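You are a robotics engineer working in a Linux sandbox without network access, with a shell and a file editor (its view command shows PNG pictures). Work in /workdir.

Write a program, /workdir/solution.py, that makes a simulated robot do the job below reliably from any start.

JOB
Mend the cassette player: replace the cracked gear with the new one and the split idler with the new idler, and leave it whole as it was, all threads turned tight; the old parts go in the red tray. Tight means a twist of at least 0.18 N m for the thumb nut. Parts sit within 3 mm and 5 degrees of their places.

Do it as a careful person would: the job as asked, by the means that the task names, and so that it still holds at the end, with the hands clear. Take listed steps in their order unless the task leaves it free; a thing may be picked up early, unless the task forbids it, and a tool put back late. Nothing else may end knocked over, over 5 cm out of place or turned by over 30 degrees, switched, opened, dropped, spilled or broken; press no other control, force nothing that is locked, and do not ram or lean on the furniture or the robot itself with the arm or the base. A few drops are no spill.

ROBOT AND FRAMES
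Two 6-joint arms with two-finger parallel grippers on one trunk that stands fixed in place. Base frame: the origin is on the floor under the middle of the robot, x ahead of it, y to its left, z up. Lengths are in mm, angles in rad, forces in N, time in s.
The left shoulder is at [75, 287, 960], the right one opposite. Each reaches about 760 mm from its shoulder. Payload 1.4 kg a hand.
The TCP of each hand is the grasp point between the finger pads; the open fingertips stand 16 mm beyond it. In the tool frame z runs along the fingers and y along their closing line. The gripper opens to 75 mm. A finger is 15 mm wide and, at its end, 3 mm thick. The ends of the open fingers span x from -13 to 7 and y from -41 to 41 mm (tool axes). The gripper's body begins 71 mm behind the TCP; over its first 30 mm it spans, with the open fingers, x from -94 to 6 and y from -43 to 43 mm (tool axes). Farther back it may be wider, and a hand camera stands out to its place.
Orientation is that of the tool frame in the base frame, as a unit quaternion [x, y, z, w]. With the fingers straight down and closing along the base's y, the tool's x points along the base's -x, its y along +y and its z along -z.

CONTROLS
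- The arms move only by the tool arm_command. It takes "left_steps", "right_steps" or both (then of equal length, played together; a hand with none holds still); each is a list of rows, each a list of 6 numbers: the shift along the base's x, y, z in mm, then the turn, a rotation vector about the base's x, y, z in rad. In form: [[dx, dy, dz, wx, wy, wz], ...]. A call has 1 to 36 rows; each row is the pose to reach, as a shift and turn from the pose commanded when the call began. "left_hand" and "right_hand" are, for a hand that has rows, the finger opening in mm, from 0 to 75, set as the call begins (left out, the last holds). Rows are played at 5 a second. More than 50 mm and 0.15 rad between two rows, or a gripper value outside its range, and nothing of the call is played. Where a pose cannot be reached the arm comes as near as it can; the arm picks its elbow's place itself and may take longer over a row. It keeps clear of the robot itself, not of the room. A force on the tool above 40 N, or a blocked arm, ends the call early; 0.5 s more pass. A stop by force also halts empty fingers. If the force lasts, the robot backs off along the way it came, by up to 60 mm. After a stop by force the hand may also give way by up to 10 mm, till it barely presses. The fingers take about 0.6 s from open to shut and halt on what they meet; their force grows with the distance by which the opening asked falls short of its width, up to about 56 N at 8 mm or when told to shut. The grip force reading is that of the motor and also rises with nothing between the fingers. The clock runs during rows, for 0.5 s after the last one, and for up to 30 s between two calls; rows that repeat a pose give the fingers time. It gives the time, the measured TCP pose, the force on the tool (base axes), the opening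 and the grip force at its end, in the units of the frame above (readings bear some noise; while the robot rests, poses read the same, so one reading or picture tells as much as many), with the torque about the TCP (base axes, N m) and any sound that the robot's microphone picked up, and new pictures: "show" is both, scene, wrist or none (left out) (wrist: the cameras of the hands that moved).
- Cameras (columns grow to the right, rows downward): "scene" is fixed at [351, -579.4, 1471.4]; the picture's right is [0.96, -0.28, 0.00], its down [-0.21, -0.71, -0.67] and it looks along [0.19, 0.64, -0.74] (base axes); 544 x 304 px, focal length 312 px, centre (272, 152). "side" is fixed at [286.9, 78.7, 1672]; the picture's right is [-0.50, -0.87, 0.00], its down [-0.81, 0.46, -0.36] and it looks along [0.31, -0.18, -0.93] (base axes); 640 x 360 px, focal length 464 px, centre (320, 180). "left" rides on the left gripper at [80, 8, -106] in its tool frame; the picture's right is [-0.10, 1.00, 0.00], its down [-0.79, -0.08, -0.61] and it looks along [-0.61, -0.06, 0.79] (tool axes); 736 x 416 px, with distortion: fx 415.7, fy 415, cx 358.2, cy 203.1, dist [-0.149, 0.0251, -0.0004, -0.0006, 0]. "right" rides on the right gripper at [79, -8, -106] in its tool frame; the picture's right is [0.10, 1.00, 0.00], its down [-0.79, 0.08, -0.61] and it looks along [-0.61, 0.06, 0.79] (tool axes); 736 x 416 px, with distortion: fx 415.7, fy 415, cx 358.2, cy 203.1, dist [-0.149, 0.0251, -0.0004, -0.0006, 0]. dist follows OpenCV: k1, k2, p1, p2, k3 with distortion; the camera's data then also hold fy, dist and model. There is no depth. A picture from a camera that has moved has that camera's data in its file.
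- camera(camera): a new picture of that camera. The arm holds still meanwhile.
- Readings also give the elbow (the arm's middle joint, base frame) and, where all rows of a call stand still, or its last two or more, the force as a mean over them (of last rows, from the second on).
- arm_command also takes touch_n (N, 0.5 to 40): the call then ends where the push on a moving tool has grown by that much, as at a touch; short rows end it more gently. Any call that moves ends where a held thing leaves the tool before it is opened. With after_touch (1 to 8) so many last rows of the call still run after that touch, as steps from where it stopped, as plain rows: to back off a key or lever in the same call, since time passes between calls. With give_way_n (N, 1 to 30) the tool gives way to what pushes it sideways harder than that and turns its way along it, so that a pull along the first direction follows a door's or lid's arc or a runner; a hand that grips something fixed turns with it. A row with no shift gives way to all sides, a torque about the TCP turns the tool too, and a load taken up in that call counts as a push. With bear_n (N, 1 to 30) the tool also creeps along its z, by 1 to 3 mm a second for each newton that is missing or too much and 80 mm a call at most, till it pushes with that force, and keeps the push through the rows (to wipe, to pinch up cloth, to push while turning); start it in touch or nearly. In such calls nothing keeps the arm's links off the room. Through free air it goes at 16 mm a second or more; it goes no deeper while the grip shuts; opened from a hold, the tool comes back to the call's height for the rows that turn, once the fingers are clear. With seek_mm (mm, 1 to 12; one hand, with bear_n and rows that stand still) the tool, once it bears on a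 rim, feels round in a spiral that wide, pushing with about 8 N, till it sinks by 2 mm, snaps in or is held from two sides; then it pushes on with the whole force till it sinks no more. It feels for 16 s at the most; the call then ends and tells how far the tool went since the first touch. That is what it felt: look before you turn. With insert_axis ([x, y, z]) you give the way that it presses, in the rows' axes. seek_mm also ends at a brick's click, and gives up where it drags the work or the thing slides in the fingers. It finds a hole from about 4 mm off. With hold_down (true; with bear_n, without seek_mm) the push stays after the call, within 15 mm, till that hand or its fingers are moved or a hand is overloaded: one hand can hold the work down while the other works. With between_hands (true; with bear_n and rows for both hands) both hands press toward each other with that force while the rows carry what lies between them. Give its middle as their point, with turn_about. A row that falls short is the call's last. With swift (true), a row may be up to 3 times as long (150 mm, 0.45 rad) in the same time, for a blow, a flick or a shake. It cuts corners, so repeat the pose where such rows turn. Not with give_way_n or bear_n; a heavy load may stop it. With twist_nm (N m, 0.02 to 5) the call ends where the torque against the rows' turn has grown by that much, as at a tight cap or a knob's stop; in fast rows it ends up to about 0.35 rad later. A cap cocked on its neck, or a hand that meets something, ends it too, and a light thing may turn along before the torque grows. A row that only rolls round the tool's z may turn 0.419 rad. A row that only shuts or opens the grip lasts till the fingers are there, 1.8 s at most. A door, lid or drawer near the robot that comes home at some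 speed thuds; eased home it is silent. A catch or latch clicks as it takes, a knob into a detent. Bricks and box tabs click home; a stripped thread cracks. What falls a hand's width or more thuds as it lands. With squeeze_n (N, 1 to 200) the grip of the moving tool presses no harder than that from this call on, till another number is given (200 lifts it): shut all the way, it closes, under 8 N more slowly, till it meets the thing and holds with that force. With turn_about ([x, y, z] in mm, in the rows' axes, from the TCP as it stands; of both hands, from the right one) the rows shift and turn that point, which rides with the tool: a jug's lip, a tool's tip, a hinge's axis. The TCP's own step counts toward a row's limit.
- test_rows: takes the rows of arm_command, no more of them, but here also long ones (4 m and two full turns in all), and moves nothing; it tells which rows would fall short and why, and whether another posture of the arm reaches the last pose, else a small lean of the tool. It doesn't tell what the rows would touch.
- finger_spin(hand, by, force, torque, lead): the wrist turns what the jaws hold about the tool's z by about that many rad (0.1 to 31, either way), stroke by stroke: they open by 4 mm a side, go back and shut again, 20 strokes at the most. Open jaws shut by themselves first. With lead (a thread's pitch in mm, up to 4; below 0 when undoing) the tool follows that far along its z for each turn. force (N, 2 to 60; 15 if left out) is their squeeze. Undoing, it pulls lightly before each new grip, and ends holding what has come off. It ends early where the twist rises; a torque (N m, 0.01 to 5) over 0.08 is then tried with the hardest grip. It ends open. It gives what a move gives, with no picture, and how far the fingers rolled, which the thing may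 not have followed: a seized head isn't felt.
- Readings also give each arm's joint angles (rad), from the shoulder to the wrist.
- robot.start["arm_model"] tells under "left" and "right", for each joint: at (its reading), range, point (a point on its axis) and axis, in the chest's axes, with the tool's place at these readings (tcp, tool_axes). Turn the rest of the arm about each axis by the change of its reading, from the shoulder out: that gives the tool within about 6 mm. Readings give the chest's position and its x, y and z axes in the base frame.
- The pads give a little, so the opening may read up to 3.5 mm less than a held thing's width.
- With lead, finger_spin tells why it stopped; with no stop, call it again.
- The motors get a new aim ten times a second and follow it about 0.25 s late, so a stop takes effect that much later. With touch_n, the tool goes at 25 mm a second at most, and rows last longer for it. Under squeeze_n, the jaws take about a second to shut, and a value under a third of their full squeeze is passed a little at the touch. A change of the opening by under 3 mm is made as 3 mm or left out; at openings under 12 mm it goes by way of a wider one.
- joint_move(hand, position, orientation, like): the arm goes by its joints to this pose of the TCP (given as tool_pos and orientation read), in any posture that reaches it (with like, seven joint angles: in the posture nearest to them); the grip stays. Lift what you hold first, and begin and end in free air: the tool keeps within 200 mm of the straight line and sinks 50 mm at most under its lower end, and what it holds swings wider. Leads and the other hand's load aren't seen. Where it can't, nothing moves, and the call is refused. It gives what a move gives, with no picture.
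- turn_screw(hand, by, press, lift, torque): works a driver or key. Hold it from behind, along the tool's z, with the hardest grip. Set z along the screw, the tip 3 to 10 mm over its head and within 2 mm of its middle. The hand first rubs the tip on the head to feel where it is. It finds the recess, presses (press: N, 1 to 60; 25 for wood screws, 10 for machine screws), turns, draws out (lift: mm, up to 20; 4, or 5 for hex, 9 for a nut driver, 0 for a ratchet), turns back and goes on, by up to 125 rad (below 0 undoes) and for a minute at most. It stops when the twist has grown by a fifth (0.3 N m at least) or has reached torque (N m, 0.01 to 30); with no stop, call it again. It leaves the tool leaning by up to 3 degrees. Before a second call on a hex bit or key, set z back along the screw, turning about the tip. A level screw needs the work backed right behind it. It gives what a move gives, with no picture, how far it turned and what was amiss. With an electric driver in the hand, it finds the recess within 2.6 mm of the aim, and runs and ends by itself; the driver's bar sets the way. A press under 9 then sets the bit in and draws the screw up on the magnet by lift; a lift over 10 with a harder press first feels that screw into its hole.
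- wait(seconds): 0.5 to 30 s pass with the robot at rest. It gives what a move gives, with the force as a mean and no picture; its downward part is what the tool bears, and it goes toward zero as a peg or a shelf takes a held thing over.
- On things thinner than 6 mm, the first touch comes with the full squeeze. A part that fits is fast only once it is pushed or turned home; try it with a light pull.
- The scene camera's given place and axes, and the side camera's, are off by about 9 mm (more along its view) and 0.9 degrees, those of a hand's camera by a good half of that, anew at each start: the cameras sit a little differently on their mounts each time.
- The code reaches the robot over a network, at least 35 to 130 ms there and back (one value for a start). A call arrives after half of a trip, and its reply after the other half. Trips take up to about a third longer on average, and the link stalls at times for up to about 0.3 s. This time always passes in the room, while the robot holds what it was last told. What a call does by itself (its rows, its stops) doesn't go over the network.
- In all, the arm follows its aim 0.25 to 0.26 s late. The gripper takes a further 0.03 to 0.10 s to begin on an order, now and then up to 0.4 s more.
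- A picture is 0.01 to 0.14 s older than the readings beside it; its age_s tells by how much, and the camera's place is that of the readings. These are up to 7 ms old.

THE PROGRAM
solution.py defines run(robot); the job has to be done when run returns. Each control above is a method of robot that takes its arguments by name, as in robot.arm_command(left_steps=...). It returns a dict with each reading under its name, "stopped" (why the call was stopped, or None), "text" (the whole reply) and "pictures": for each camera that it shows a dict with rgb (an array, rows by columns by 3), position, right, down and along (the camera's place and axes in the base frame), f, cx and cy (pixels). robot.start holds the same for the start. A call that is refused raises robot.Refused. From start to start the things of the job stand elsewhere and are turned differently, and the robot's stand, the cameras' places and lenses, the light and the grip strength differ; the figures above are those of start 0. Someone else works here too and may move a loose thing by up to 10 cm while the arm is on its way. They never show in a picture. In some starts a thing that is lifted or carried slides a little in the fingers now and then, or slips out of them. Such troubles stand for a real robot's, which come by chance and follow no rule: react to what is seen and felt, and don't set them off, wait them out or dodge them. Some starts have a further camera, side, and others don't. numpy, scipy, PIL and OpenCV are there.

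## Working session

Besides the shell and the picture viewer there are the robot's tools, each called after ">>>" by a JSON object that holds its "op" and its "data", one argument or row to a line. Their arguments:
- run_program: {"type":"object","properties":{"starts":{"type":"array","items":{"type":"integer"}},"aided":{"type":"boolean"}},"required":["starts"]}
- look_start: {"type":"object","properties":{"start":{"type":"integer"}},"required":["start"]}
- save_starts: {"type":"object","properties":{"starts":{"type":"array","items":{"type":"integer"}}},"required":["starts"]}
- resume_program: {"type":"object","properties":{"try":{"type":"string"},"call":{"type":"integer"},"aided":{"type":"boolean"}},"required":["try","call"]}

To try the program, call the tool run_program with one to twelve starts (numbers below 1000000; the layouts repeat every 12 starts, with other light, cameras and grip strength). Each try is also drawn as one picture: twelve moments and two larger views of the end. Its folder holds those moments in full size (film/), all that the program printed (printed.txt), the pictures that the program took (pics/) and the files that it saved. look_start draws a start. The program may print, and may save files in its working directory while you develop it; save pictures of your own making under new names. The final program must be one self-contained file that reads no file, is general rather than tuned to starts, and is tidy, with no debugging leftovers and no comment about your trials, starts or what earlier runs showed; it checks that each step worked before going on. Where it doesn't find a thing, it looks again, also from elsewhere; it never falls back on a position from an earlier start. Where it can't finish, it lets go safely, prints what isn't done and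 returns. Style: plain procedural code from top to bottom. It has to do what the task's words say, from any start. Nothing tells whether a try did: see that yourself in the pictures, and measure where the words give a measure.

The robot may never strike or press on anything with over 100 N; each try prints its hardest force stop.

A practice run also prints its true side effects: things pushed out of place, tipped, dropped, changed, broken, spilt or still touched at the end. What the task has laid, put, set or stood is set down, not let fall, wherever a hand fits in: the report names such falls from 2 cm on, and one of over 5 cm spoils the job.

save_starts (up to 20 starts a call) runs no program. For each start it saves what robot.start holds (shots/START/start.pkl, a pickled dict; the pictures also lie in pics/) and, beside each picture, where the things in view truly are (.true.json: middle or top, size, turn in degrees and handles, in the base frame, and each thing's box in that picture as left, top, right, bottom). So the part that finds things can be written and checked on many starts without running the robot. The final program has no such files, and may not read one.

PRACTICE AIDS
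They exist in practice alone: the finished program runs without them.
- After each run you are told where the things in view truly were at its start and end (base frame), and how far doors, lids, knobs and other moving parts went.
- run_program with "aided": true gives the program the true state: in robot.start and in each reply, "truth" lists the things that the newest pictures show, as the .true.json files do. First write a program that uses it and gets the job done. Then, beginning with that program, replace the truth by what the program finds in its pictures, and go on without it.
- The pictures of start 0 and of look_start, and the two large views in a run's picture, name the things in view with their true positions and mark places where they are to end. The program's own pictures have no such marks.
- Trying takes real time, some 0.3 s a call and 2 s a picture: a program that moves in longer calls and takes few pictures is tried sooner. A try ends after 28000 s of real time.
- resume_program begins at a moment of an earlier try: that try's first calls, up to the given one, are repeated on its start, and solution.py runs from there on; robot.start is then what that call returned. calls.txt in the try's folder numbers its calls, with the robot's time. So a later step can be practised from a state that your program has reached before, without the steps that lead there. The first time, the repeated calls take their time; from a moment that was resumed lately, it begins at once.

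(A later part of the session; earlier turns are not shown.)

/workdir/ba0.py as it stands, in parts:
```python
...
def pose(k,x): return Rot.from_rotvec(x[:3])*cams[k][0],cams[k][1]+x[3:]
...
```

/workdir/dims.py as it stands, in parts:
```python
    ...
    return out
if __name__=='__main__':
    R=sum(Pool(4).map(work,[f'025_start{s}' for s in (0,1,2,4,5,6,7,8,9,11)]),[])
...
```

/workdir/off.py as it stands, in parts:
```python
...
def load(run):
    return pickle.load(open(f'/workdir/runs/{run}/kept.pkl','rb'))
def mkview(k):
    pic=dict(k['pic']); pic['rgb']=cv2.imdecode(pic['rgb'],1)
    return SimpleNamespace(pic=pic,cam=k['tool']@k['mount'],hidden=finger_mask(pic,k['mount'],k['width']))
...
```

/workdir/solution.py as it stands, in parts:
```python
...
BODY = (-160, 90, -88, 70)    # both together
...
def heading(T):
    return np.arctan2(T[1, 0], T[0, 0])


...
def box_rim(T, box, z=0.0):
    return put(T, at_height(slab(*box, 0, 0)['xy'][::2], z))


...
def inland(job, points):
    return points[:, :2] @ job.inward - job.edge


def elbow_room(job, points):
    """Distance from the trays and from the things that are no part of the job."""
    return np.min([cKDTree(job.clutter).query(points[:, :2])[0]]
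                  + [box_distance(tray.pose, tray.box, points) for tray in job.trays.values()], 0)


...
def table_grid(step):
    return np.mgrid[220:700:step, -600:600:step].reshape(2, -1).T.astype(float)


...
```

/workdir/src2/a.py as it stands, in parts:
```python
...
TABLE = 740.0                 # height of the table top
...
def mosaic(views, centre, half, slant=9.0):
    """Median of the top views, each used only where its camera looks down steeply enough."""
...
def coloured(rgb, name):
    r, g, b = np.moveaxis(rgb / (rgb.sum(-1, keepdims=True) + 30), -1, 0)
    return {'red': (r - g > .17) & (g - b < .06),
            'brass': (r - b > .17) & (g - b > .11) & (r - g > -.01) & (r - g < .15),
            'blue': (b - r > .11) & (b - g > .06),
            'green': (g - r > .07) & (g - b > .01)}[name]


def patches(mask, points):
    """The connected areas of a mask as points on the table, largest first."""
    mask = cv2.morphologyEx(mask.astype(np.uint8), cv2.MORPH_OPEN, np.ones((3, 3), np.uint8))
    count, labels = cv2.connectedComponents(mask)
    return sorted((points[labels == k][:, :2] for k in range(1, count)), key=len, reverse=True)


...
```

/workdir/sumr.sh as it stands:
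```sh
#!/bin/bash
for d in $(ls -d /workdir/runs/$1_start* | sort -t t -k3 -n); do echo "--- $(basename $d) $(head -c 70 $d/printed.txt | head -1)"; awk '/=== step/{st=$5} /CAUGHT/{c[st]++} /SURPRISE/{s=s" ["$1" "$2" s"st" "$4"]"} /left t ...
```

```bash
cd /workdir; ./sumr.sh 049; grep -v "steps\|  look\|   see " runs/049_start103/log.txt | cut -c1-260 | head -120
```

```text
--- 049_start103 Stopped: the bridge bar was not found. Not done: take off the bridge b
 [stroke 1.2] [645 #160 s1 part] [660 #186 s1 lie] [stroke 0.9] [1123 #282 s2 part] [1138 #310 s2 lie] [1395 #340 s3 way] [LEFT s3] [1512 #341 s3 part]
   0 #0 mount 0.81
   0 #0 mount 0.83
   0 #0 === step 0 prepare None call 0
   5 #1 find player 0.74
   8 #2 survey 0.73/6
  11 #3 survey 0.82/5
  14 #4 survey 0.71/1
  18 #5 survey 0.75/3
  21 #6 survey 0.72/3
  24 #7 survey 0.74/3
  24 #7 fix [2.4 1.8 1.2 1.9 1.5 2.2 2.2] [1.8 0.8 0.1 0.6 3.1 2.4] [5.  1.9 0.1] [ 0.1 -0.6  0.8]
  43 #8 find player 0.76
  46 #9 survey 0.74/1
  49 #10 survey 0.77/3
  52 #11 survey 0.80/2
  56 #12 survey 0.76/1
  59 #13 survey 0.79/4
  62 #14 survey 0.71/2
  62 #14 fix [1.2 1.9 1.  1.8 1.2 2.5 1.1] [-1.7  1.1  0.1  1.9  1.2  1.6] [ 1.7 -7.2 -2.5] [-0.1 -0.9  0.5]
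  76 #14 tray red 1.0 [ 486.8 -205.6] [163.5 132.3]
  76 #14 tray blue 1.0 [450.9 296.5] [236.1 172.2]
  76 #36 pick out new gear [('0.85', array([386.3, 277.2, 745. ])), ('0.85', array([386.4, 276.8, 744.2])), ('0.83', array([385.4, 275.9, 744.8]))]
  76 #49 pick out new idler [('0.85', array([467.1, 299.4, 743. ])), ('0.85', array([467.8, 301.9, 742.5])), ('0.85', array([466.2, 302.7, 743.7]))]
  76 #49 === step 1 park outer thumb nut call 46
  76 #49 spot outer thumb nut [ 580. -312.] yaw 0.0 room 29 cost 60 [519]
  76 #49 stroke 1.2
  94 #52    sits True 0.83 up -0.7
 101 #52    undo rise 0.2 tip [65.6  0.8 65.3] ax [ 0.5 -0.4] yaw -117 q2 1.13 q5 -2.00 w 24.1 F [-7.8, -3.5, -2.7] Mz -0.08 lead [ 0.6 -0.   7.   0.2 -0.4  0.2] TRUE 809.0 -48.0
 106 #54    sits True 0.78 up -0.5
 111 #54    undo rise 0.4 tip [64.7 -0.9 68.8] ax [-0.2 -0.4] yaw -116 q2 1.15 q5 -2.01 w 23.8 F [3.7, 4.0, -1.4] Mz -0.09 lead [ 0.6 -1.1  8.  -0.1 -0.6 -0. ] TRUE 809.0 1.0
 116 #56    sits True 0.79 up -0.5
 121 #56    undo rise 1.3 tip [65.1  0.7 68.8] ax [-0.1 -0.6] yaw -117 q2 1.13 q5 -2.00 w 23.8 F [1.8, 3.7, -2.5] Mz -0.1 lead [ 0.9 -0.5  7.5  0.2 -0.6  0.4] TRUE 809.0 49.0
 126 #58    sits True 0.81 up -0.5
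 130 #58    undo rise 1.2 tip [64.7  0.2 67.9] ax [ 0.2 -0.4] yaw -117 q2 1.13 q5 -2.00 w 23.8 F [7.6, 5.3, -2.6] Mz -0.09 lead [-0.4 -2.3  6.5 -0.2 -0.4  0.5] TRUE 809.0 96.0
 134 #60    sits True 0.78 up -0.4
 139 #60    undo rise 0.5 tip [65.6 -0.  66.7] ax [ 0.2 -0.4] yaw -116 q2 1.14 q5 -2.00 w 24.1 F [-6.9, -2.9, -1.7] Mz -0.1 lead [ 0.1 -0.3  7.4  0.1 -0.3  0.3] TRUE 809.0 144.0
 144 #62    sits True 0.81 up -0.4
 149 #62    undo rise 1.0 tip [65.1  0.8 67.3] ax [ 0.  -0.6] yaw -116 q2 1.13 q5 -2.01 w 24.1 F [9.5, 6.2, -1.9] Mz -0.11 lead [-0.6 -1.2  6.4 -0.2 -0.5  0.1] TRUE 809.0 -167.0
 154 #64    sits True 0.81 up -0.4
 162 #64    undo rise 1.4 tip [63.2  0.2 70.4] ax [-0.8 -0.5] yaw -116 q2 1.14 q5 -2.01 w 24.1 F [14.8, 9.3, -2.3] Mz 0.01 lead [ 1.  -1.2  8.7  0.2 -0.8  0.4] TRUE 809.0 -119.0
 167 #66    sits True 0.83 up -0.2
 172 #66    undo rise 0.8 tip [64.8  1.1 68.4] ax [-0.2  0.3] yaw -116 q2 1.16 q5 -2.01 w 23.8 F [12.6, 8.6, -1.6] Mz -0.08 lead [-1.7 -0.9  4.5 -0.4  0.2  0.1] TRUE 810.0 -70.0
 177 #68    sits True 0.80 up -0.3
 181 #68    undo rise 1.1 tip [64.9  0.4 66.4] ax [-0.2 -0.2] yaw -116 q2 1.15 q5 -2.00 w 24.1 F [8.2, 5.6, -1.2] Mz -0.04 lead [-0.9 -1.3  6.5 -0.1  0.1  0.2] TRUE 810.0 -22.0
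 186 #70    sits True 0.81 up -0.2
 194 #70    undo rise 0.6 tip [65.1  1.1 69.4] ax [-0.6 -0.1] yaw -116 q2 1.15 q5 -2.01 w 23.8 F [7.1, 4.9, -1.3] Mz -0.05 lead [-0.3 -0.1  6.7 -0.  -0.3  0.2] TRUE 810.0 26.0
 199 #72    sits True 0.81 up -0.1
 207 #72    undo rise 0.8 tip [63.  -0.9 68.9] ax [-0.8 -0.1] yaw -116 q2 1.15 q5 -2.00 w 24.1 F [12.7, 7.2, -0.4] Mz 0.02 lead [ 1.8 -2.9  6.5  0.  -0.4  0.3] TRUE 810.0 74.0
 212 #74    sits True 0.81 up -0.1
 216 #74    undo rise 1.1 tip [64.9 -0.2 67.6] ax [-0.5 -0.1] yaw -116 q2 1.15 q5 -2.01 w 24.1 F [10.6, 7.1, -1.4] Mz -0.1 lead [-0.2 -1.   7.  -0.  -0.1  0. ] TRUE 810.0 123.0
 221 #76    sits True 0.81 up -0.0
 227 #76    undo rise 1.0 tip [64.5  0.1 66.8] ax [-0.6 -0.5] yaw -116 q2 1.15 q5 -2.00 w 24.1 F [9.3, 6.6, -0.3] Mz -0.08 lead [ 0.2 -0.9  9.5  0.2 -0.4  0.4] TRUE 810.0 171.0
 232 #78    sits True 0.81 up 0.1
 236 #78    undo rise 0.5 tip [65.1  0.6 68.1] ax [-0.4 -0.2] yaw -116 q2 1.14 q5 -2.00 w 24.1 F [1.8, 1.5, -1.2] Mz -0.07 lead [ 0.4 -1.6  5.8 -0.2 -0.5  0.6] TRUE 810.0 -141.0
 241 #80    sits True 0.83 up -0.0
 246 #80    undo rise -0.1 tip [65.3 -0.5 69.1] ax [-0.9 -0.5] yaw -116 q2 1.15 q5 -2.01 w 23.8 F [-5.7, -2.7, -2.3] Mz -0.09 lead [ 1.   0.2  8.8  0.3 -0.6  0.2] TRUE 810.0 -92.0
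 251 #82    sits True 0.83 up 0.2
 256 #82    undo rise 0.8 tip [64.9  0.6 67.9] ax [-0.5 -0.3] yaw -116 q2 1.14 q5 -2.00 w 24.1 F [6.6, 4.8, -0.7] Mz -0.09 lead [ 0.4 -2.2  5.  -0.1 -0.6  0.5] TRUE 811.0 -44.0
 261 #84    sits True 0.81 up 0.3
 265 #84    undo rise 0.4 tip [64.9  0.  67.6] ax [-0.7 -0.3] yaw -116 q2 1.15 q5 -2.00 w 24.1 F [-2.7, -1.3, -3.0] Mz -0.07 lead [ 0.8 -0.8 10.   0.3 -0.5  0.4] TRUE 811.0 3.0
 270 #86    sits True 0.82 up 0.2
 275 #86    undo rise -0.1 tip [65.1 -0.7 69.3] ax [-0.9 -0.8] yaw -116 q2 1.14 q5 -2.00 w 23.8 F [-3.2, -1.1, -2.9] Mz -0.07 lead [ 1.4  0.2  7.9  0.3 -0.7  0.3] TRUE 811.0 51.0
 280 #88    sits True 0.82 up 0.7
 288 #88    undo rise 0.8 tip [64.5  0.9 69.9] ax [-0.5  0. ] yaw -116 q2 1.15 q5 -2.00 w 24.1 F [6.2, 4.0, -1.6] Mz -0.03 lead [ 0.2  0.2  8.9  0.4 -0.4  0.5] TRUE 811.0 99.0
 293 #90    sits True 0.83 up 0.6
 298 #90    undo rise 0.6 tip [63.4 -0.3 67.8] ax [-0.7 -0.1] yaw -116 q2 1.15 q5 -2.00 w 24.1 F [10.2, 7.5, -2.7] Mz -0.16 lead [ 0.9 -2.  10.7  0.4 -0.4  0.1] TRUE 811.0 148.0
 303 #92    sits True 0.83 up 0.7
 307 #92    undo rise 0.9 tip [64.6 -0.4 66.2] ax [-0.5 -0.4] yaw -116 q2 1.14 q5 -2.00 w 24.1 F [5.8, 5.9, -2.2] Mz -0.06 lead [ 0.7 -1.7  8.2  0.  -0.4  0.3] TRUE 811.0 -164.0
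 312 #94    sits True 0.83 up 0.7
 319 #94    undo rise 0.3 tip [64.9  0.8 68. ] ax [-1.1  0. ] yaw -116 q2 1.16 q5 -2.00 w 24.1 F [-5.7, -3.5, -3.4] Mz -0.11 lead [ 1.2 -0.1 11.3  0.4 -0.6  0.3] TRUE 811.0 -116.0
 324 #96    sits True 0.82 up 0.3
 327 #96    undo rise 0.1 tip [64.4 -1.4 70. ] ax [-1.  -0.3] yaw -116 q2 1.14 q5 -2.00 w 23.8 F [-0.5, -1.8, -3.4] Mz -0.11 lead [ 1.3 -1.5  6.2  0.2 -0.5  0. ] TRUE 812.0 -68.0
 332 #98    sits True 0.81 up 0.0
 337 #98    undo rise 1.2 tip [64.  -0.3 67.5] ax [-1.7  0. ] yaw -116 q2 1.15 q5 -2.01 w 24.1 F [11.2, 8.8, -2.3] Mz -0.1 lead [ 1.9 -2.2 11.2  0.1 -0.6  0. ] TRUE 812.0 -20.0
 342 #100    sits True 0.83 up -0.4
 346 #100    undo rise 1.1 tip [65.3  0.5 70.3] ax [-1.6 -0. ] yaw -116 q2 1.14 q5 -2.00 w 23.8 F [12.1, 9.4, -0.5] Mz -0.13 lead [-0.5 -0.6  5.   0.1 -0.3  0.5] TRUE 812.0 27.0
 351 #102    sits True 0.83 up -0.4
 356 #102    undo rise 0.7 tip [64.4  0.9 64.4] ax [-1.8  0.3] yaw -116 q2 1.15 q5 -2.00 w 24.1 F [6.9, 5.3, -1.7] Mz -0.08 lead [ 0.  -1.3 10.1  0.1 -0.4  0.3] TRUE 812.0 75.0
 361 #104    sits True 0.82 up -0.5
 368 #104    undo rise 0.4 tip [65.3  0.2 67.6] ax [-2.6  0.2] yaw -115 q2 1.17 q5 -2.01 w 24.1 F [-5.6, -3.0, -3.2] Mz -0.12 lead [ 1.  -0.1 11.2  0.2 -0.6  0.1] TRUE 812.0 124.0
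 373 #106    sits True 0.83 up -0.5
 377 #106    undo rise -0.4 tip [65.6 -0.6 67.8] ax [-1.9  0.1] yaw -115 q2 1.15 q5 -2.01 w 24.1 F [-5.4, -3.0, -3.4] Mz -0.12 lead [-0.4 -1.1  6.4 -0.  -0.3  0.1] TRUE 812.0 172.0
 382 #108    sits True 0.84 up -0.4
 386 #108    undo rise 0.8 tip [64.3  0.8 68. ] ax [-2.1  0.7] yaw -116 q2 1.15 q5 -2.00 w 24.1 F [9.8, 6.3, -2.1] Mz -0.11 lead [-1.8 -1.4  6.5 -0.1  0.2  0.2] TRUE 812.0 -140.0
 391 #110    sits True 0.82 up -0.5
 395 #110    undo rise 1.0 tip [63.6 -1.3 69.4] ax [-1.9  0.4] yaw -116 q2 1.15 q5 -2.00 w 23.8 F [13.0, 8.9, -2.0] Mz -0.12 lead [ 0.  -4.1  5.  -0.1  0.1 -0.1] TRUE 812.0 -92.0
 400 #112    sits True 0.81 up -0.4
 404 #112    undo rise 1.2 tip [63.4 -0.9 69.8] ax [-2.2  0.2] yaw -116 q2 1.14 q5 -1.99 w 23.8 F [9.1, 6.7, -2.8] Mz -0.12 lead [ 0.7 -2.1  7.4  0.1 -0.6  0.4] TRUE 813.0 -44.0
 410 #114    sits True 0.83 up -0.5
 415 #114    undo rise 0.9 tip [64.8  0.5 67.7] ax [-2.3  0.3] yaw -116 q2 1.15 q5 -2.00 w 24.1 F [7.6, 6.3, -2.9] Mz -0.07 lead [ 1.2 -1.4  9.8  0.3 -0.6  0.2] TRUE 813.0 4.0
 420 #116    sits True 0.83 up -0.3
 424 #116    undo rise 0.4 tip [64.3  0.4 65.8] ax [-1.9 -0. ] yaw -116 q2 1.13 q5 -2.00 w 24.1 F [4.2, 3.6, -2.3] Mz -0.1 lead [-0.4 -2.6  8.5  0.1 -0.5  0.8] TRUE 813.0 53.0
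 429 #118    sits True 0.83 up -0.4
 435 #118    undo rise 1.0 tip [64.5  2.4 67.3] ax [-2.5  1. ] yaw -115 q2 1.16 q5 -2.01 w 24.1 F [10.2, 6.4, -2.3] Mz -0.09 lead [-0.2 -0.6 11.3  0.4 -0.2  0.3] TRUE 813.0 103.0
 440 #120    sits True 0.81 up -0.4
 445 #120    undo rise 1.3 tip [63.1 -0.2 68.9] ax [-2.3  0.6] yaw -116 q2 1.14 q5 -2.00 w 24.1 F [13.3, 8.3, -1.7] Mz -0.02 lead [ 0.3 -3.1  5.6  0.1 -0.2  0.1] TRUE 813.0 151.0
 450 #122    sits True 0.83 up -0.4
 455 #122    undo rise 0.1 tip [65.9 -0.7 67.9] ax [-2.6 -0.3] yaw -115 q2 1.15 q5 -2.01 w 23.8 F [-9.5, -5.3, -3.0] Mz -0.15 lead [ 3.2 -0.7 11.2  0.4 -0.9 -0.2] TRUE 813.0 -161.0
 460 #124    sits True 0.79 up 4.3
 468 #124    undo rise 0.9 tip [64.9  1.8 71.7] ax [0.4 0.4] yaw -115 q2 1.16 q5 -2.01 w 24.4 F [8.5, 6.3, 0.1] Mz -0.11 lead [-1.1 -0.4  8.   0.1 -0.1 -0.1] TRUE 813.0 -112.0
 474 #126    sits True 0.84 up 3.7
 478 #126    undo rise 1.2 tip [64.9  0.8 72.1] ax [-0.   0.1] yaw -116 q2 1.15 q5 -2.00 w 24.1 F [11.8, 8.9, -1.2] Mz -0.09 lead [-1.  -1.6  5.3 -0.1  0.   0.3] TRUE 814.0 -64.0
 483 #128    sits True 0.82 up 3.3
 488 #128    undo rise 0.4 tip [65.3  0.  70.7] ax [-0.1 -0.1] yaw -116 q2 1.15 q5 -2.00 w 24.1 F [-5.7, -3.3, -1.3] Mz -0.12 lead [ 0.2 -0.6  7.3  0.2 -0.3  0.7] TRUE 814.0 -17.0
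 493 #130    sits True 0.81 up 3.0
 497 #130    undo rise 1.1 tip [64.9  0.3 68.7] ax [-0.5 -0.5] yaw -116 q2 1.13 q5 -2.00 w 24.4 F [6.3, 5.4, -1.8] Mz -0.09 lead [ 0.3 -1.8  8.3 -0.  -0.6  0.2] TRUE 814.0 31.0
 502 #132    sits True 0.82 up 2.7
 508 #132    undo rise 0.9 tip [63.6 -0.4 69.5] ax [-0.9 -0.2] yaw -115 q2 1.14 q5 -2.00 w 24.4 F [13.0, 8.4, -2.3] Mz -0.12 lead [ 1.8 -1.6 11.2  0.5 -0.7  0.1] TRUE 814.0 79.0
 513 #134    sits True 0.84 up 2.2
 519 #134    undo rise 0.8 tip [64.1  0.  71.7] ax [-1.9  0.3] yaw -115 q2 1.17 q5 -2.00 w 24.1 F [6.3, 5.6, -1.8] Mz -0.16 lead [ 0.9 -1.3  9.4  0.3 -0.3  0.2] TRUE 814.0 128.0
 524 #136    sits True 0.83 up 1.7
 528 #136    undo rise 0.7 tip [64.6  0.5 71.5] ax [-2.   0.5] yaw -115 q2 1.16 q5 -2.00 w 23.8 F [6.5, 4.9, -1.3] Mz -0.08 lead [-1.1 -1.5  5.1 -0.1  0.1  0.1] TRUE 814.0 177.0
 533 #138    sits True 0.81 up 1.2
 539 #138    undo rise 1.0 tip [64.9  0.6 68. ] ax [-2.1  0.1] yaw -116 q2 1.16 q5 -2.00 w 24.1 F [13.2, 9.8, -2.9] Mz -0.09 lead [ 0.3 -0.5 10.4  0.4 -0.4  0.4] TRUE 814.0 -135.0
 544 #140    sits True 0.81 up 0.9
 548 #140    undo rise 2.5 tip [64.9 -1.2 70. ] ax [-1.9  0.3] yaw -115 q2 1.16 q5 -2.00 w 24.1 F [-3.2, -3.0, -1.5] Mz -0.08 lead [ 1.4 -1.8  5.   0.3 -0.2  0.1] TRUE 817.0 -88.0
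 553 #142    sits True 0.82 up 0.6
 557 #142    undo rise 2.6 tip [65.5 -1.  70.5] ax [-2.1  0.3] yaw -115 q2 1.15 q5 -2.00 w 24.1 F [4.3, 2.7, -0.3] Mz -0.07 lead [-0.1 -0.9  4.7  0.1 -0.3  0.2] TRUE 817.0 -39.0
 562 #144    sits True 0.83 up 0.3
 567 #144    undo rise 2.5 tip [64.7 -1.3 73. ] ax [-2.6 -0.1] yaw -115 q2 1.16 q5 -2.01 w 24.1 F [-2.8, -1.9, -0.9] Mz -0.08 lead [ 1.4 -0.8  5.5  0.2 -0.6 -0. ] TRUE 817.0 9.0
```

View /workdir/runs/049_start103/film.png

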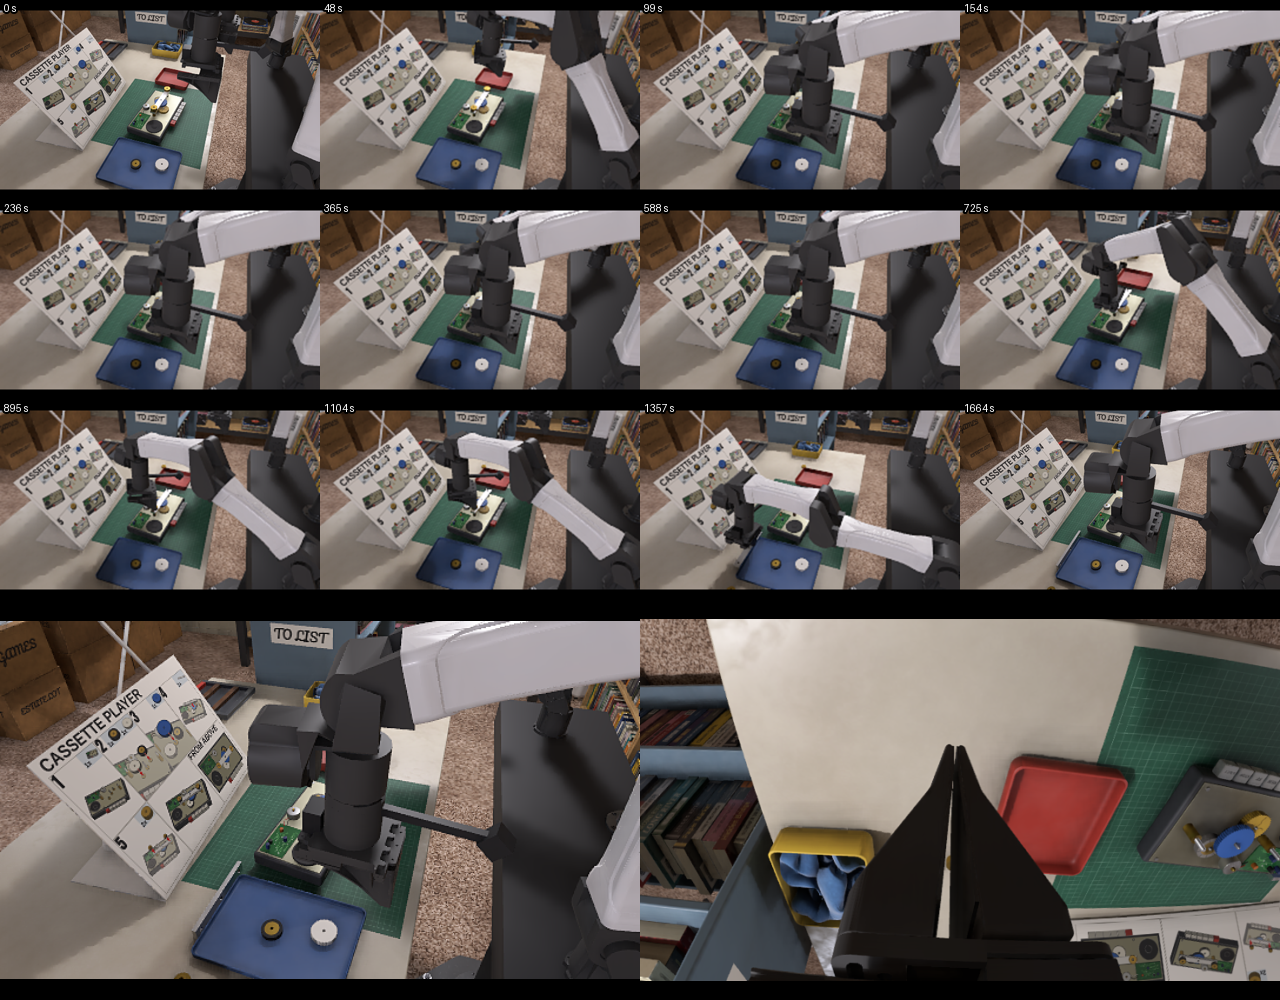

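```bash
cd /workdir; cat off.py; cat > m103.py <<'E'
import pickle, sys
exec(open('/workdir/solution.py').read())
job,*_=pickle.load(open(sys.argv[1]+'/ck1.pkl','rb'))
print('mat',job.mat[:2,3],heading(job.mat),'inward',job.inward,'edge',job.edge,'clutter',len(job.clutter))
print('player',job.player[:2,3],heading(job.player))
for n,t in job.trays.items(): print(n,t.pose[:2,3],heading(t.pose))
print('room', elbow_room(job, box_rim(job.player, BODY)).min())
im=np.full((1200,800,3),255,np.uint8)
def P(p): return (int(p[0]),int(600-p[1]))
for p in job.clutter[:-1]: cv2.circle(im,P(p),2,(0,0,0),-1)
for p in box_rim(job.player,BODY): cv2.circle(im,P(p),2,(0,128,0),-1)
for t in job.trays.values():
    for p in box_rim(t.pose,t.box): cv2.circle(im,P(p),2,(255,0,0),-1)
g=table_grid(3)
for p in g[np.abs(inland(job,g))<1.5]: cv2.circle(im,P(p),1,(0,0,255),-1)
cv2.imwrite('/tmp/map.png',im)
E
python3 m103.py runs/049_start103
```

```text
import pickle,cv2,numpy as np,sys,subprocess
src=''.join(open('/workdir/src2/'+f).read() for f in ('a.py','b.py','c.py','dev.py'))
exec(compile(src,'sol','exec'))
DEV.quiet=True
def log(*a): pass
def load(run):
    return pickle.load(open(f'/workdir/runs/{run}/kept.pkl','rb'))
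def mkview(k):
    pic=dict(k['pic']); pic['rgb']=cv2.imdecode(pic['rgb'],1)
    return SimpleNamespace(pic=pic,cam=k['tool']@k['mount'],hidden=finger_mask(pic,k['mount'],k['width']))
def mkjob(k):
    job=SimpleNamespace(); describe_player(job)
    for p,(n,f,u,pl) in zip(job.parts,k['parts']):
        p.fitted,p.up,p.place=f,u,pl
    arm=SimpleNamespace(job=job,player=k['player'],mount=k['mount'],held=k['held'],part=next((p for p in job.parts if p.name==k['part']),None))
    return job,arm
def overlay(view,items,box=None,s=3):
    im=(255*(view.pic['rgb'][:,:,::-1]/255.)**.7).astype(np.uint8)
    x0,y0,x1,y1=box or (0,0,im.shape[1],im.shape[0])
    im=cv2.resize(im[y0:y1,x0:x1],None,fx=s,fy=s,interpolation=cv2.INTER_CUBIC)
    for pts,col in items:
        for p in project(view.pic,put(inv(view.cam),pts)):
            cv2.circle(im,(int((p[0]-x0+.5)*s),int((p[1]-y0+.5)*s)),1,col,-1)
    return im
def ring(T,x,y,r,z,n=36):
    a=np.linspace(0,2*np.pi,n,endpoint=False)
    return put(T,np.c_[x+r*np.cos(a),y+r*np.sin(a),np.full(n,z)])
mat [600.5  47.1] 1.6124389075977585 inward [1. 0.] edge 530.1649871324704 clutter 1622
player [479.7  26.7] -1.6456887167507994
red [ 486.8 -205.6] 3.1082717146629397
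blue [450.9 296.5] 0.027020449064700764
room 17.752715708093746
```

View /tmp/map.png

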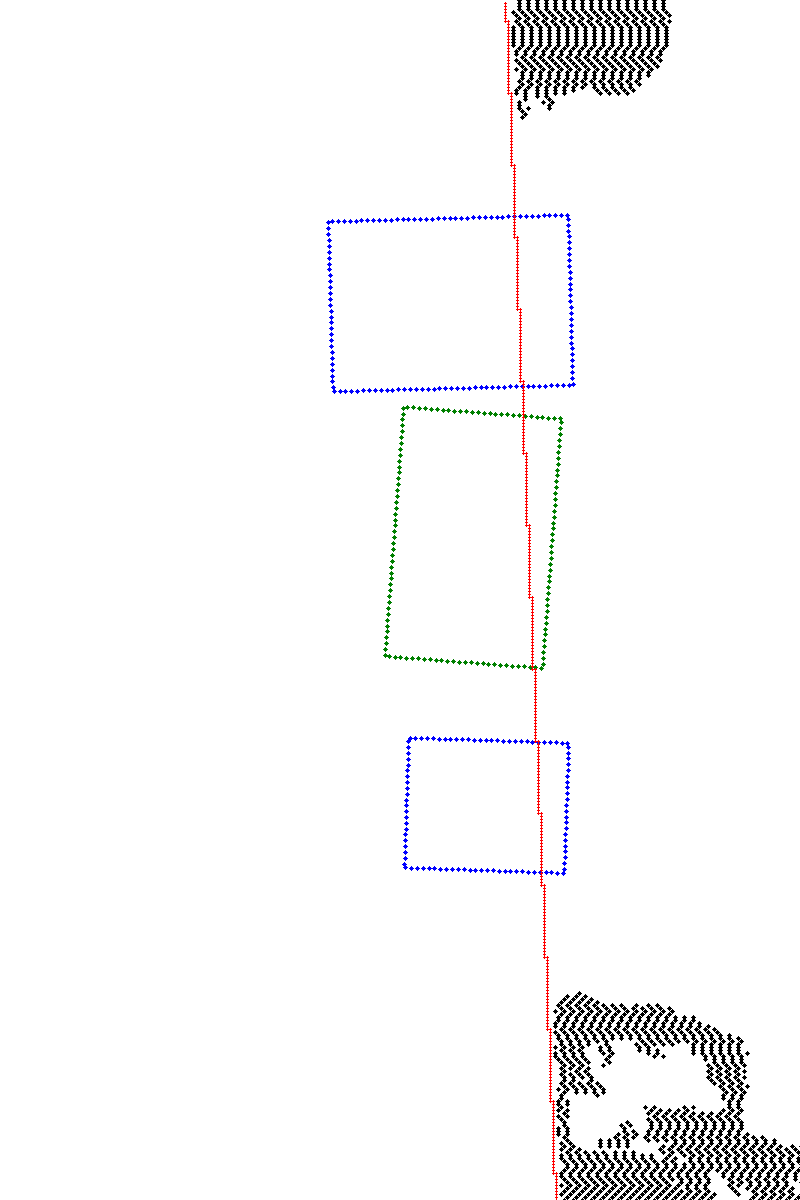

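```bash
cd /workdir; cat > mos.py <<'E'
import sys
exec(open('/workdir/off.py').read())
def views_of(run):
    kept=load(run)
    job,*_=pickle.load(open(f'/workdir/runs/{run}/ck1.pkl','rb'))
    ks=[k for k in kept if k['t']<=job.reply['t']+.01]
    return job,[mkview(k) for k in ks]
if __name__=='__main__':
    job,views=views_of(sys.argv[1])
    print(len(views))
    rgb,points=mosaic(views,(450,0,TABLE),(360,600))
    green=coloured(rgb,'green')
    print([ (len(p),p.min(0),p.max(0)) for p in patches(green,points)[:6]])
    im=(255*(rgb[:,:,::-1]/255.)**.7).astype(np.uint8)
    m=np.repeat((green*255).astype(np.uint8)[...,None],3,2)
    cv2.imwrite('/tmp/mos.png',cv2.resize(np.hstack([im,m])[::-1],None,fx=2.4,fy=2.4))
E
python3 mos.py 049_start103
```

```text
22
[(5008, array([ 519., -159.]), array([681., 255.])), (4928, array([ 273., -171.]), array([429., 237.])), (211, array([ 435., -117.]), array([495., -84.])), (103, array([ 624., -483.]), array([ 672., -459.])), (46, array([414., -99.]), array([426., -69.])), (35, array([ 393., -108.]), array([405., -87.]))]
```

View /tmp/mos.png

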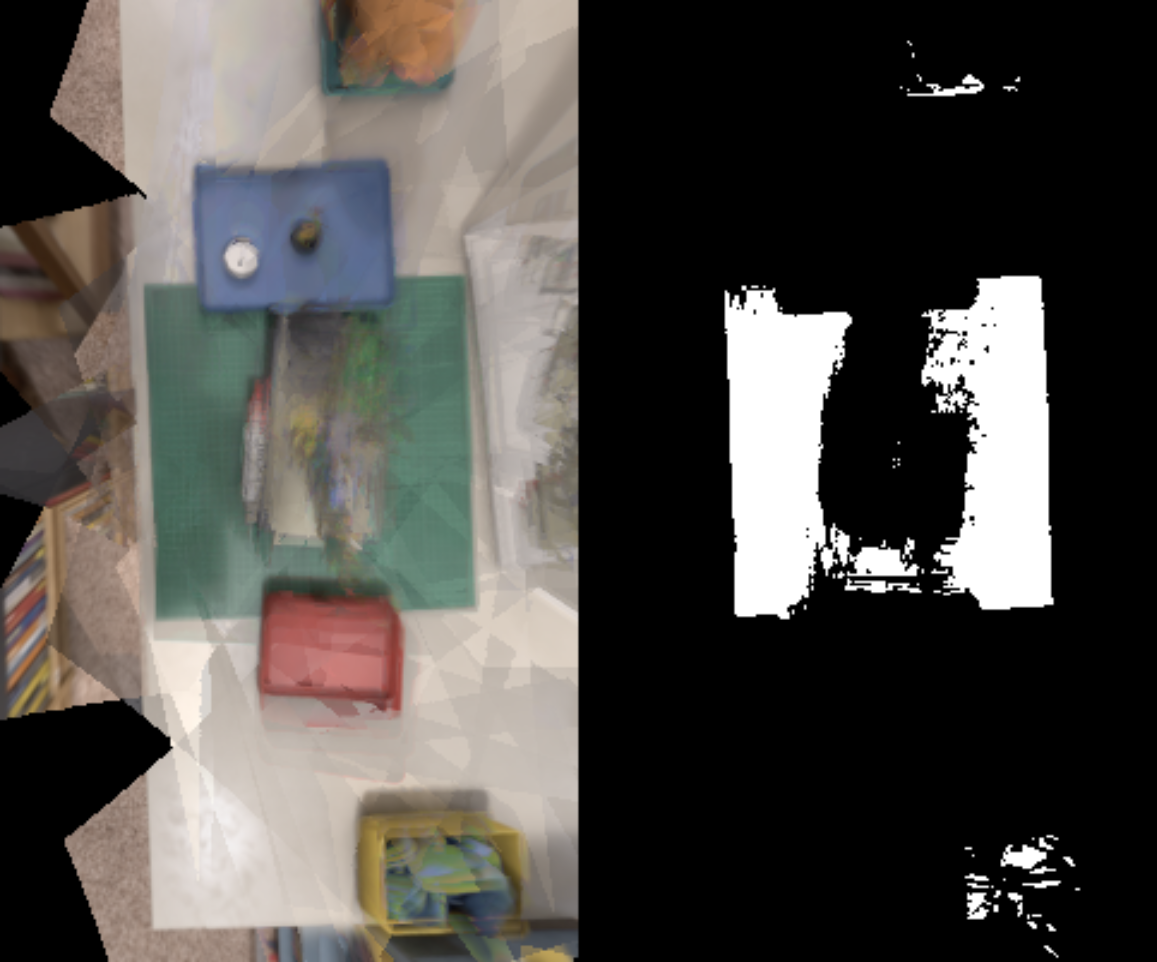

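```bash
cd /workdir; grep -v "  look\|   see \|undo rise\|   sits" runs/049_start103/log.txt | cut -c1-300 | sed -n 24,100p | cut -c1-330
```

```text
  76 #49 === step 1 park outer thumb nut call 46
  76 #49 spot outer thumb nut [ 580. -312.] yaw 0.0 room 29 cost 60 [519]
  76 #49 stroke 1.2
 645 #160 SURPRISE part tip [60.3 -0.6 82.1] ax [-0.9  0.4] yaw -163 q2 0.76 q5 -1.16 w 42.0 F [-2.2, -1.0, 0.2] Mz 0.05 lead [-0.9 -1.8 -2.8 -0.3  0.5 -0.3] [('thumb nut', [498.0, 77.0, 808.0], -97.0, 0), ('thumb nut', [448.0, -59.0, 779.0], -132.0, 180)]
 654 #170 pick out outer thumb nut [('0.64', array([439.2, -47.1, 763.4])), ('0.39', array([390.3, -29.2, 765.3])), ('0.34', array([397.6,  56.3, 766.5]))]
 654 #170 spot outer thumb nut [ 580. -312.] yaw 0.0 room 29 cost 60 [519]
 654 #170 take outer thumb nut right pitch 0.5 cost 9.0 d 454 turn -0.6
 660 #186    lie [('upright', '0.67'), ('neck up', '0.76'), ('on edge', '0.59')]
 660 #186 SURPRISE lie tip [ 72.4 -28.8  74.1] ax [ 7.  19.1] yaw 95 q2 1.31 q5 0.62 w 38.9 F [-0.2, 0.4, 0.8] Mz 0.0 lead [-0.9 -0.  -3.8 -0.4  0.4  0. ] [('thumb nut', [498.0, 77.0, 808.0], -97.0, 0), ('thumb nut', [448.0, -59.0, 779.0], -132.0, 180)]
 662 #186 spot outer thumb nut [ 580. -312.] yaw 0.0 room 29 cost 60 [519]
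 662 #186 take outer thumb nut right pitch 0.3 cost 11.6 d 450 turn -0.5
 667 #202    lie [('upright', '0.66'), ('neck up', '0.89'), ('on edge', '0.58')]
 676 #208    held [ 0.8  0.1 18.9] tip [ 75.6 -31.3  32.1] ax [-3.8 16.3] yaw 103 q2 1.53 q5 0.40 w 24.1 F [-2.8, -2.1, 1.1] Mz 0.04 lead [ 0.3 -1.3 -2.2 -0.3  0.  -0. ]
 692 #209      steps 4.3/-3 4.3/-2 3.2/-3 0.9/-6 0.1/-10 1.0/-13
 692 #209 lay outer thumb nut True [ 0.7 -0.2 -1.7] [ -1.9  -1.2 -13.2] [ 580.7 -312.2  738.3]
 696 #209 === step 2 park inner thumb nut call 537
 696 #209 spot inner thumb nut [550. 426.] yaw 0.0 room 29 cost 64 [520]
 696 #209 stroke 0.9
1123 #282 SURPRISE part tip [-66.9   2.4  80.8] ax [-0.8  0.2] yaw 122 q2 0.56 q5 0.81 w 42.3 F [-3.8, 2.1, -1.3] Mz 0.01 lead [-2.4 -0.1 -3.2  0.3  0.4 -0.3] [('thumb nut', [501.0, 105.0, 782.0], -51.0, 167), ('thumb nut', [582.0, -325.0, 747.0], -150.0, 180)]
1132 #294 pick out inner thumb nut [('0.62', array([485.4, 120. , 772. ])), ('0.59', array([485.7, 119.8, 767.7])), ('0.47', array([395.6,  56.7, 766.6]))]
1132 #294 spot inner thumb nut [550. 426.] yaw 0.0 room 29 cost 64 [520]
1132 #294 take inner thumb nut left pitch 0.3 cost 3.8 d 471 turn -1.2
1138 #310    lie [('upright', '0.56'), ('neck up', '0.89'), ('on edge', '0.64')]
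1138 #310 SURPRISE lie tip [-94.3   0.6  81.6] ax [17.1  1.7] yaw 5 q2 1.19 q5 -1.24 w 38.9 F [-1.0, 1.7, 1.2] Mz -0.05 lead [-0.6  1.4 -4.9  0.2  0.1  0.3] [('thumb nut', [501.0, 105.0, 782.0], -51.0, 167), ('thumb nut', [582.0, -325.0, 747.0], -150.0, 180)]
1141 #310 spot inner thumb nut [550. 426.] yaw 0.0 room 29 cost 64 [520]
1141 #310 take inner thumb nut left pitch 0.6 cost 7.6 d 473 turn -1.1
1146 #326    lie [('upright', '0.54'), ('neck up', '0.87'), ('on edge', '0.49')]
1154 #332    held [ 2.4 -0.  18.6] tip [-94.8  -0.3  37.3] ax [23.4 -5.8] yaw 9 q2 1.02 q5 -1.28 w 24.4 F [-2.3, 0.1, 0.7] Mz 0.0 lead [-1.7  0.3 -3.8 -0.2  0.3  0. ]
1173 #333      steps 4.2/-1 4.5/-1 2.0/-3 2.8/-4 1.0/-7 1.0/-10 0.4/-14
1173 #333 lay inner thumb nut True [ 4.6 -0.5 -3.1] [ -6.3   1.5 -13.7] [554.6 425.5 736.9]
1177 #333 === step 3 park bridge bar call 883
1177 #333 spot bridge bar [610. 276.] yaw 1.6 room 26 cost 109 [564]
1177 #333 take bridge bar left pitch 0.2 cost 190.3 d 501 turn -1.1
1195 #339    held [-13.5   0.   21.2] tip [-14.1  -0.1  55.5] ax [11.1 -0.5] yaw 0 q2 0.89 q5 -1.14 w 21.2 F [-2.9, 2.6, 0.4] Mz 0.02 lead [ 0.7 -0.3 -0.1 -0.4 -0.3  0.1]
1206 #340 SAID left hand out of reach, approached as far as the arm can: row 2 (row 2: the arm can't take that pose from this posture; short by 13.0 mm and 0.017 rad)
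1207 #340 SAID left hand out of reach, approached as far as the arm can: row 1 (row 1: the arm can't take that pose from this posture; short by 16.0 mm and 0.035 rad)
1208 #340 SAID left hand out of reach, approached as far as the arm can: row 1 (row 1: the arm can't take that pose from this posture; short by 12.0 mm and 0.017 rad)
1209 #340 SAID left hand out of reach, approached as far as the arm can: row 1 (row 1: the arm can't take that pose from this posture; short by 12.0 mm and 0.017 rad)
1210 #340 SAID left hand out of reach, approached as far as the arm can: row 1 (row 1: the arm can't take that pose from this posture; short by 12.0 mm and 0.017 rad)
1211 #340 SAID left hand out of reach, approached as far as the arm can: row 1 (row 1: the arm can't take that pose from this posture; short by 12.0 mm and 0.017 rad)
1211 #340 SAID left hand out of reach, approached as far as the arm can: row 1 (row 1: the arm can't take that pose from this posture; short by 12.0 mm and 0.017 rad)
1212 #340 SAID left hand out of reach, approached as far as the arm can: row 2 (row 2: the arm can't take that pose from this posture; short by 4.0 mm and 0.017 rad)
1214 #340 SAID left hand out of reach, approached as far as the arm can: row 2 (row 2: the arm can't take that pose from this posture; short by 5.0 mm and 0.0 rad)
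1214 #340 SAID left hand out of reach, approached as far as the arm can: row 2 (row 2: the arm can't take that pose from this posture; short by 4.0 mm and 0.0 rad)
1216 #340 SAID left hand out of reach, approached as far as the arm can: row 2 (row 2: the arm can't take that pose from this posture; short by 3.0 mm and 0.0 rad)
1216 #340 SAID left hand out of reach, approached as far as the arm can: row 2 (row 2: the arm can't take that pose from this posture; short by 4.0 mm and 0.0 rad)
1218 #340 SAID left hand out of reach, approached as far as the arm can: row 2 (row 2: the arm can't take that pose from this posture; short by 4.0 mm and 0.0 rad)
1218 #340 SAID left hand out of reach, approached as far as the arm can: row 2 (row 2: the arm can't take that pose from this posture; short by 4.0 mm and 0.0 rad)
1220 #340 SAID left hand out of reach, approached as far as the arm can: row 2 (row 2: the arm can't take that pose from this posture; short by 4.0 mm and 0.0 rad)
1220 #340 SAID left hand out of reach, approached as far as the arm can: row 2 (row 2: the arm can't take that pose from this posture; short by 4.0 mm and 0.0 rad)
1222 #340 SAID left hand out of reach, approached as far as the arm can: row 2 (row 2: the arm can't take that pose from this posture; short by 4.0 mm and 0.017 rad)
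1222 #340 SAID left hand out of reach, approached as far as the arm can: row 2 (row 2: the arm can't take that pose from this posture; short by 4.0 mm and 0.017 rad)
1224 #340 SAID left hand out of reach, approached as far as the arm can: row 2 (row 2: the arm can't take that pose from this posture; short by 5.0 mm and 0.017 rad)
1224 #340 SAID left hand out of reach, approached as far as the arm can: row 2 (row 2: the arm can't take that pose from this posture; short by 5.0 mm and 0.0 rad)
1226 #340 SAID left hand out of reach, approached as far as the arm can: row 2 (row 2: the arm can't take that pose from this posture; short by 3.0 mm and 0.0 rad)
1226 #340 SAID left hand out of reach, approached as far as the arm can: row 2 (row 2: the arm can't take that pose from this posture; short by 4.0 mm and 0.0 rad)
1228 #340 SAID left hand out of reach, approached as far as the arm can: row 2 (row 2: the arm can't take that pose from this posture; short by 4.0 mm and 0.0 rad)
1228 #340 SAID left hand out of reach, approached as far as the arm can: row 2 (row 2: the arm can't take that pose from this posture; short by 4.0 mm and 0.0 rad)
1230 #340 SAID left hand out of reach, approached as far as the arm can: row 2 (row 2: the arm can't take that pose from this posture; short by 4.0 mm and 0.0 rad)
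1230 #340 SAID left hand out of reach, approached as far as the arm can: row 2 (row 2: the arm can't take that pose from this posture; short by 4.0 mm and 0.0 rad)
1232 #340 SAID left hand out of reach, approached as far as the arm can: row 2 (row 2: the arm can't take that pose from this posture; short by 4.0 mm and 0.0 rad)
1233 #340 SAID left hand out of reach, approached as far as the arm can: row 2 (row 2: the arm can't take that pose from this posture; short by 4.0 mm and 0.0 rad)
1234 #340 SAID left hand out of reach, approached as far as the arm can: row 2 (row 2: the arm can't take that pose from this posture; short by 4.0 mm and 0.0 rad)
1235 #340 SAID left hand out of reach, approached as far as the arm can: row 2 (row 2: the arm can't take that pose from this posture; short by 4.0 mm and 0.0 rad)
1236 #340 SAID left hand out of reach, approached as far as the arm can: row 2 (row 2: the arm can't take that pose from this posture; short by 4.0 mm and 0.0 rad)
1237 #340 SAID left hand out of reach, approached as far as the arm can: row 2 (row 2: the arm can't take that pose from this posture; short by 4.0 mm and 0.0 rad)
1238 #340 SAID left hand out of reach, approached as far as the arm can: row 2 (row 2: the arm can't take that pose from this posture; short by 4.0 mm and 0.0 rad)
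1239 #340 SAID left hand out of reach, approached as far as the arm can: row 2 (row 2: the arm can't take that pose from this posture; short by 4.0 mm and 0.0 rad)
1240 #340 SAID left hand out of reach, approached as far as the arm can: row 2 (row 2: the arm can't take that pose from this posture; short by 4.0 mm and 0.0 rad)
1241 #340 SAID left hand out of reach, approached as far as the arm can: row 2 (row 2: the arm can't take that pose from this posture; short by 3.0 mm and 0.0 rad)
1242 #340 SAID left hand out of reach, approached as far as the arm can: row 2 (row 2: the arm can't take that pose from this posture; short by 4.0 mm and 0.0 rad)
1243 #340 SAID left hand out of reach, approached as far as the arm can: row 2 (row 2: the arm can't take that pose from this posture; short by 4.0 mm and 0.0 rad)
1244 #340 SAID left hand out of reach, approached as far as the arm can: row 2 (row 2: the arm can't take that pose from this posture; short by 4.0 mm and 0.0 rad)
1245 #340 SAID left hand out of reach, approached as far as the arm can: row 2 (row 2: the arm can't take that pose from this posture; short by 4.0 mm and 0.0 rad)
1246 #340 SAID left hand out of reach, approached as far as the arm can: row 2 (row 2: the arm can't take that pose from this posture; short by 4.0 mm and 0.0 rad)
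1247 #340 SAID left hand out of reach, approached as far as the arm can: row 2 (row 2: the arm can't take that pose from this posture; short by 5.0 mm and 0.0 rad)
1248 #340 SAID left hand out of reach, approached as far as the arm can: row 2 (row 2: the arm can't take that pose from this posture; short by 4.0 mm and 0.0 rad)
```

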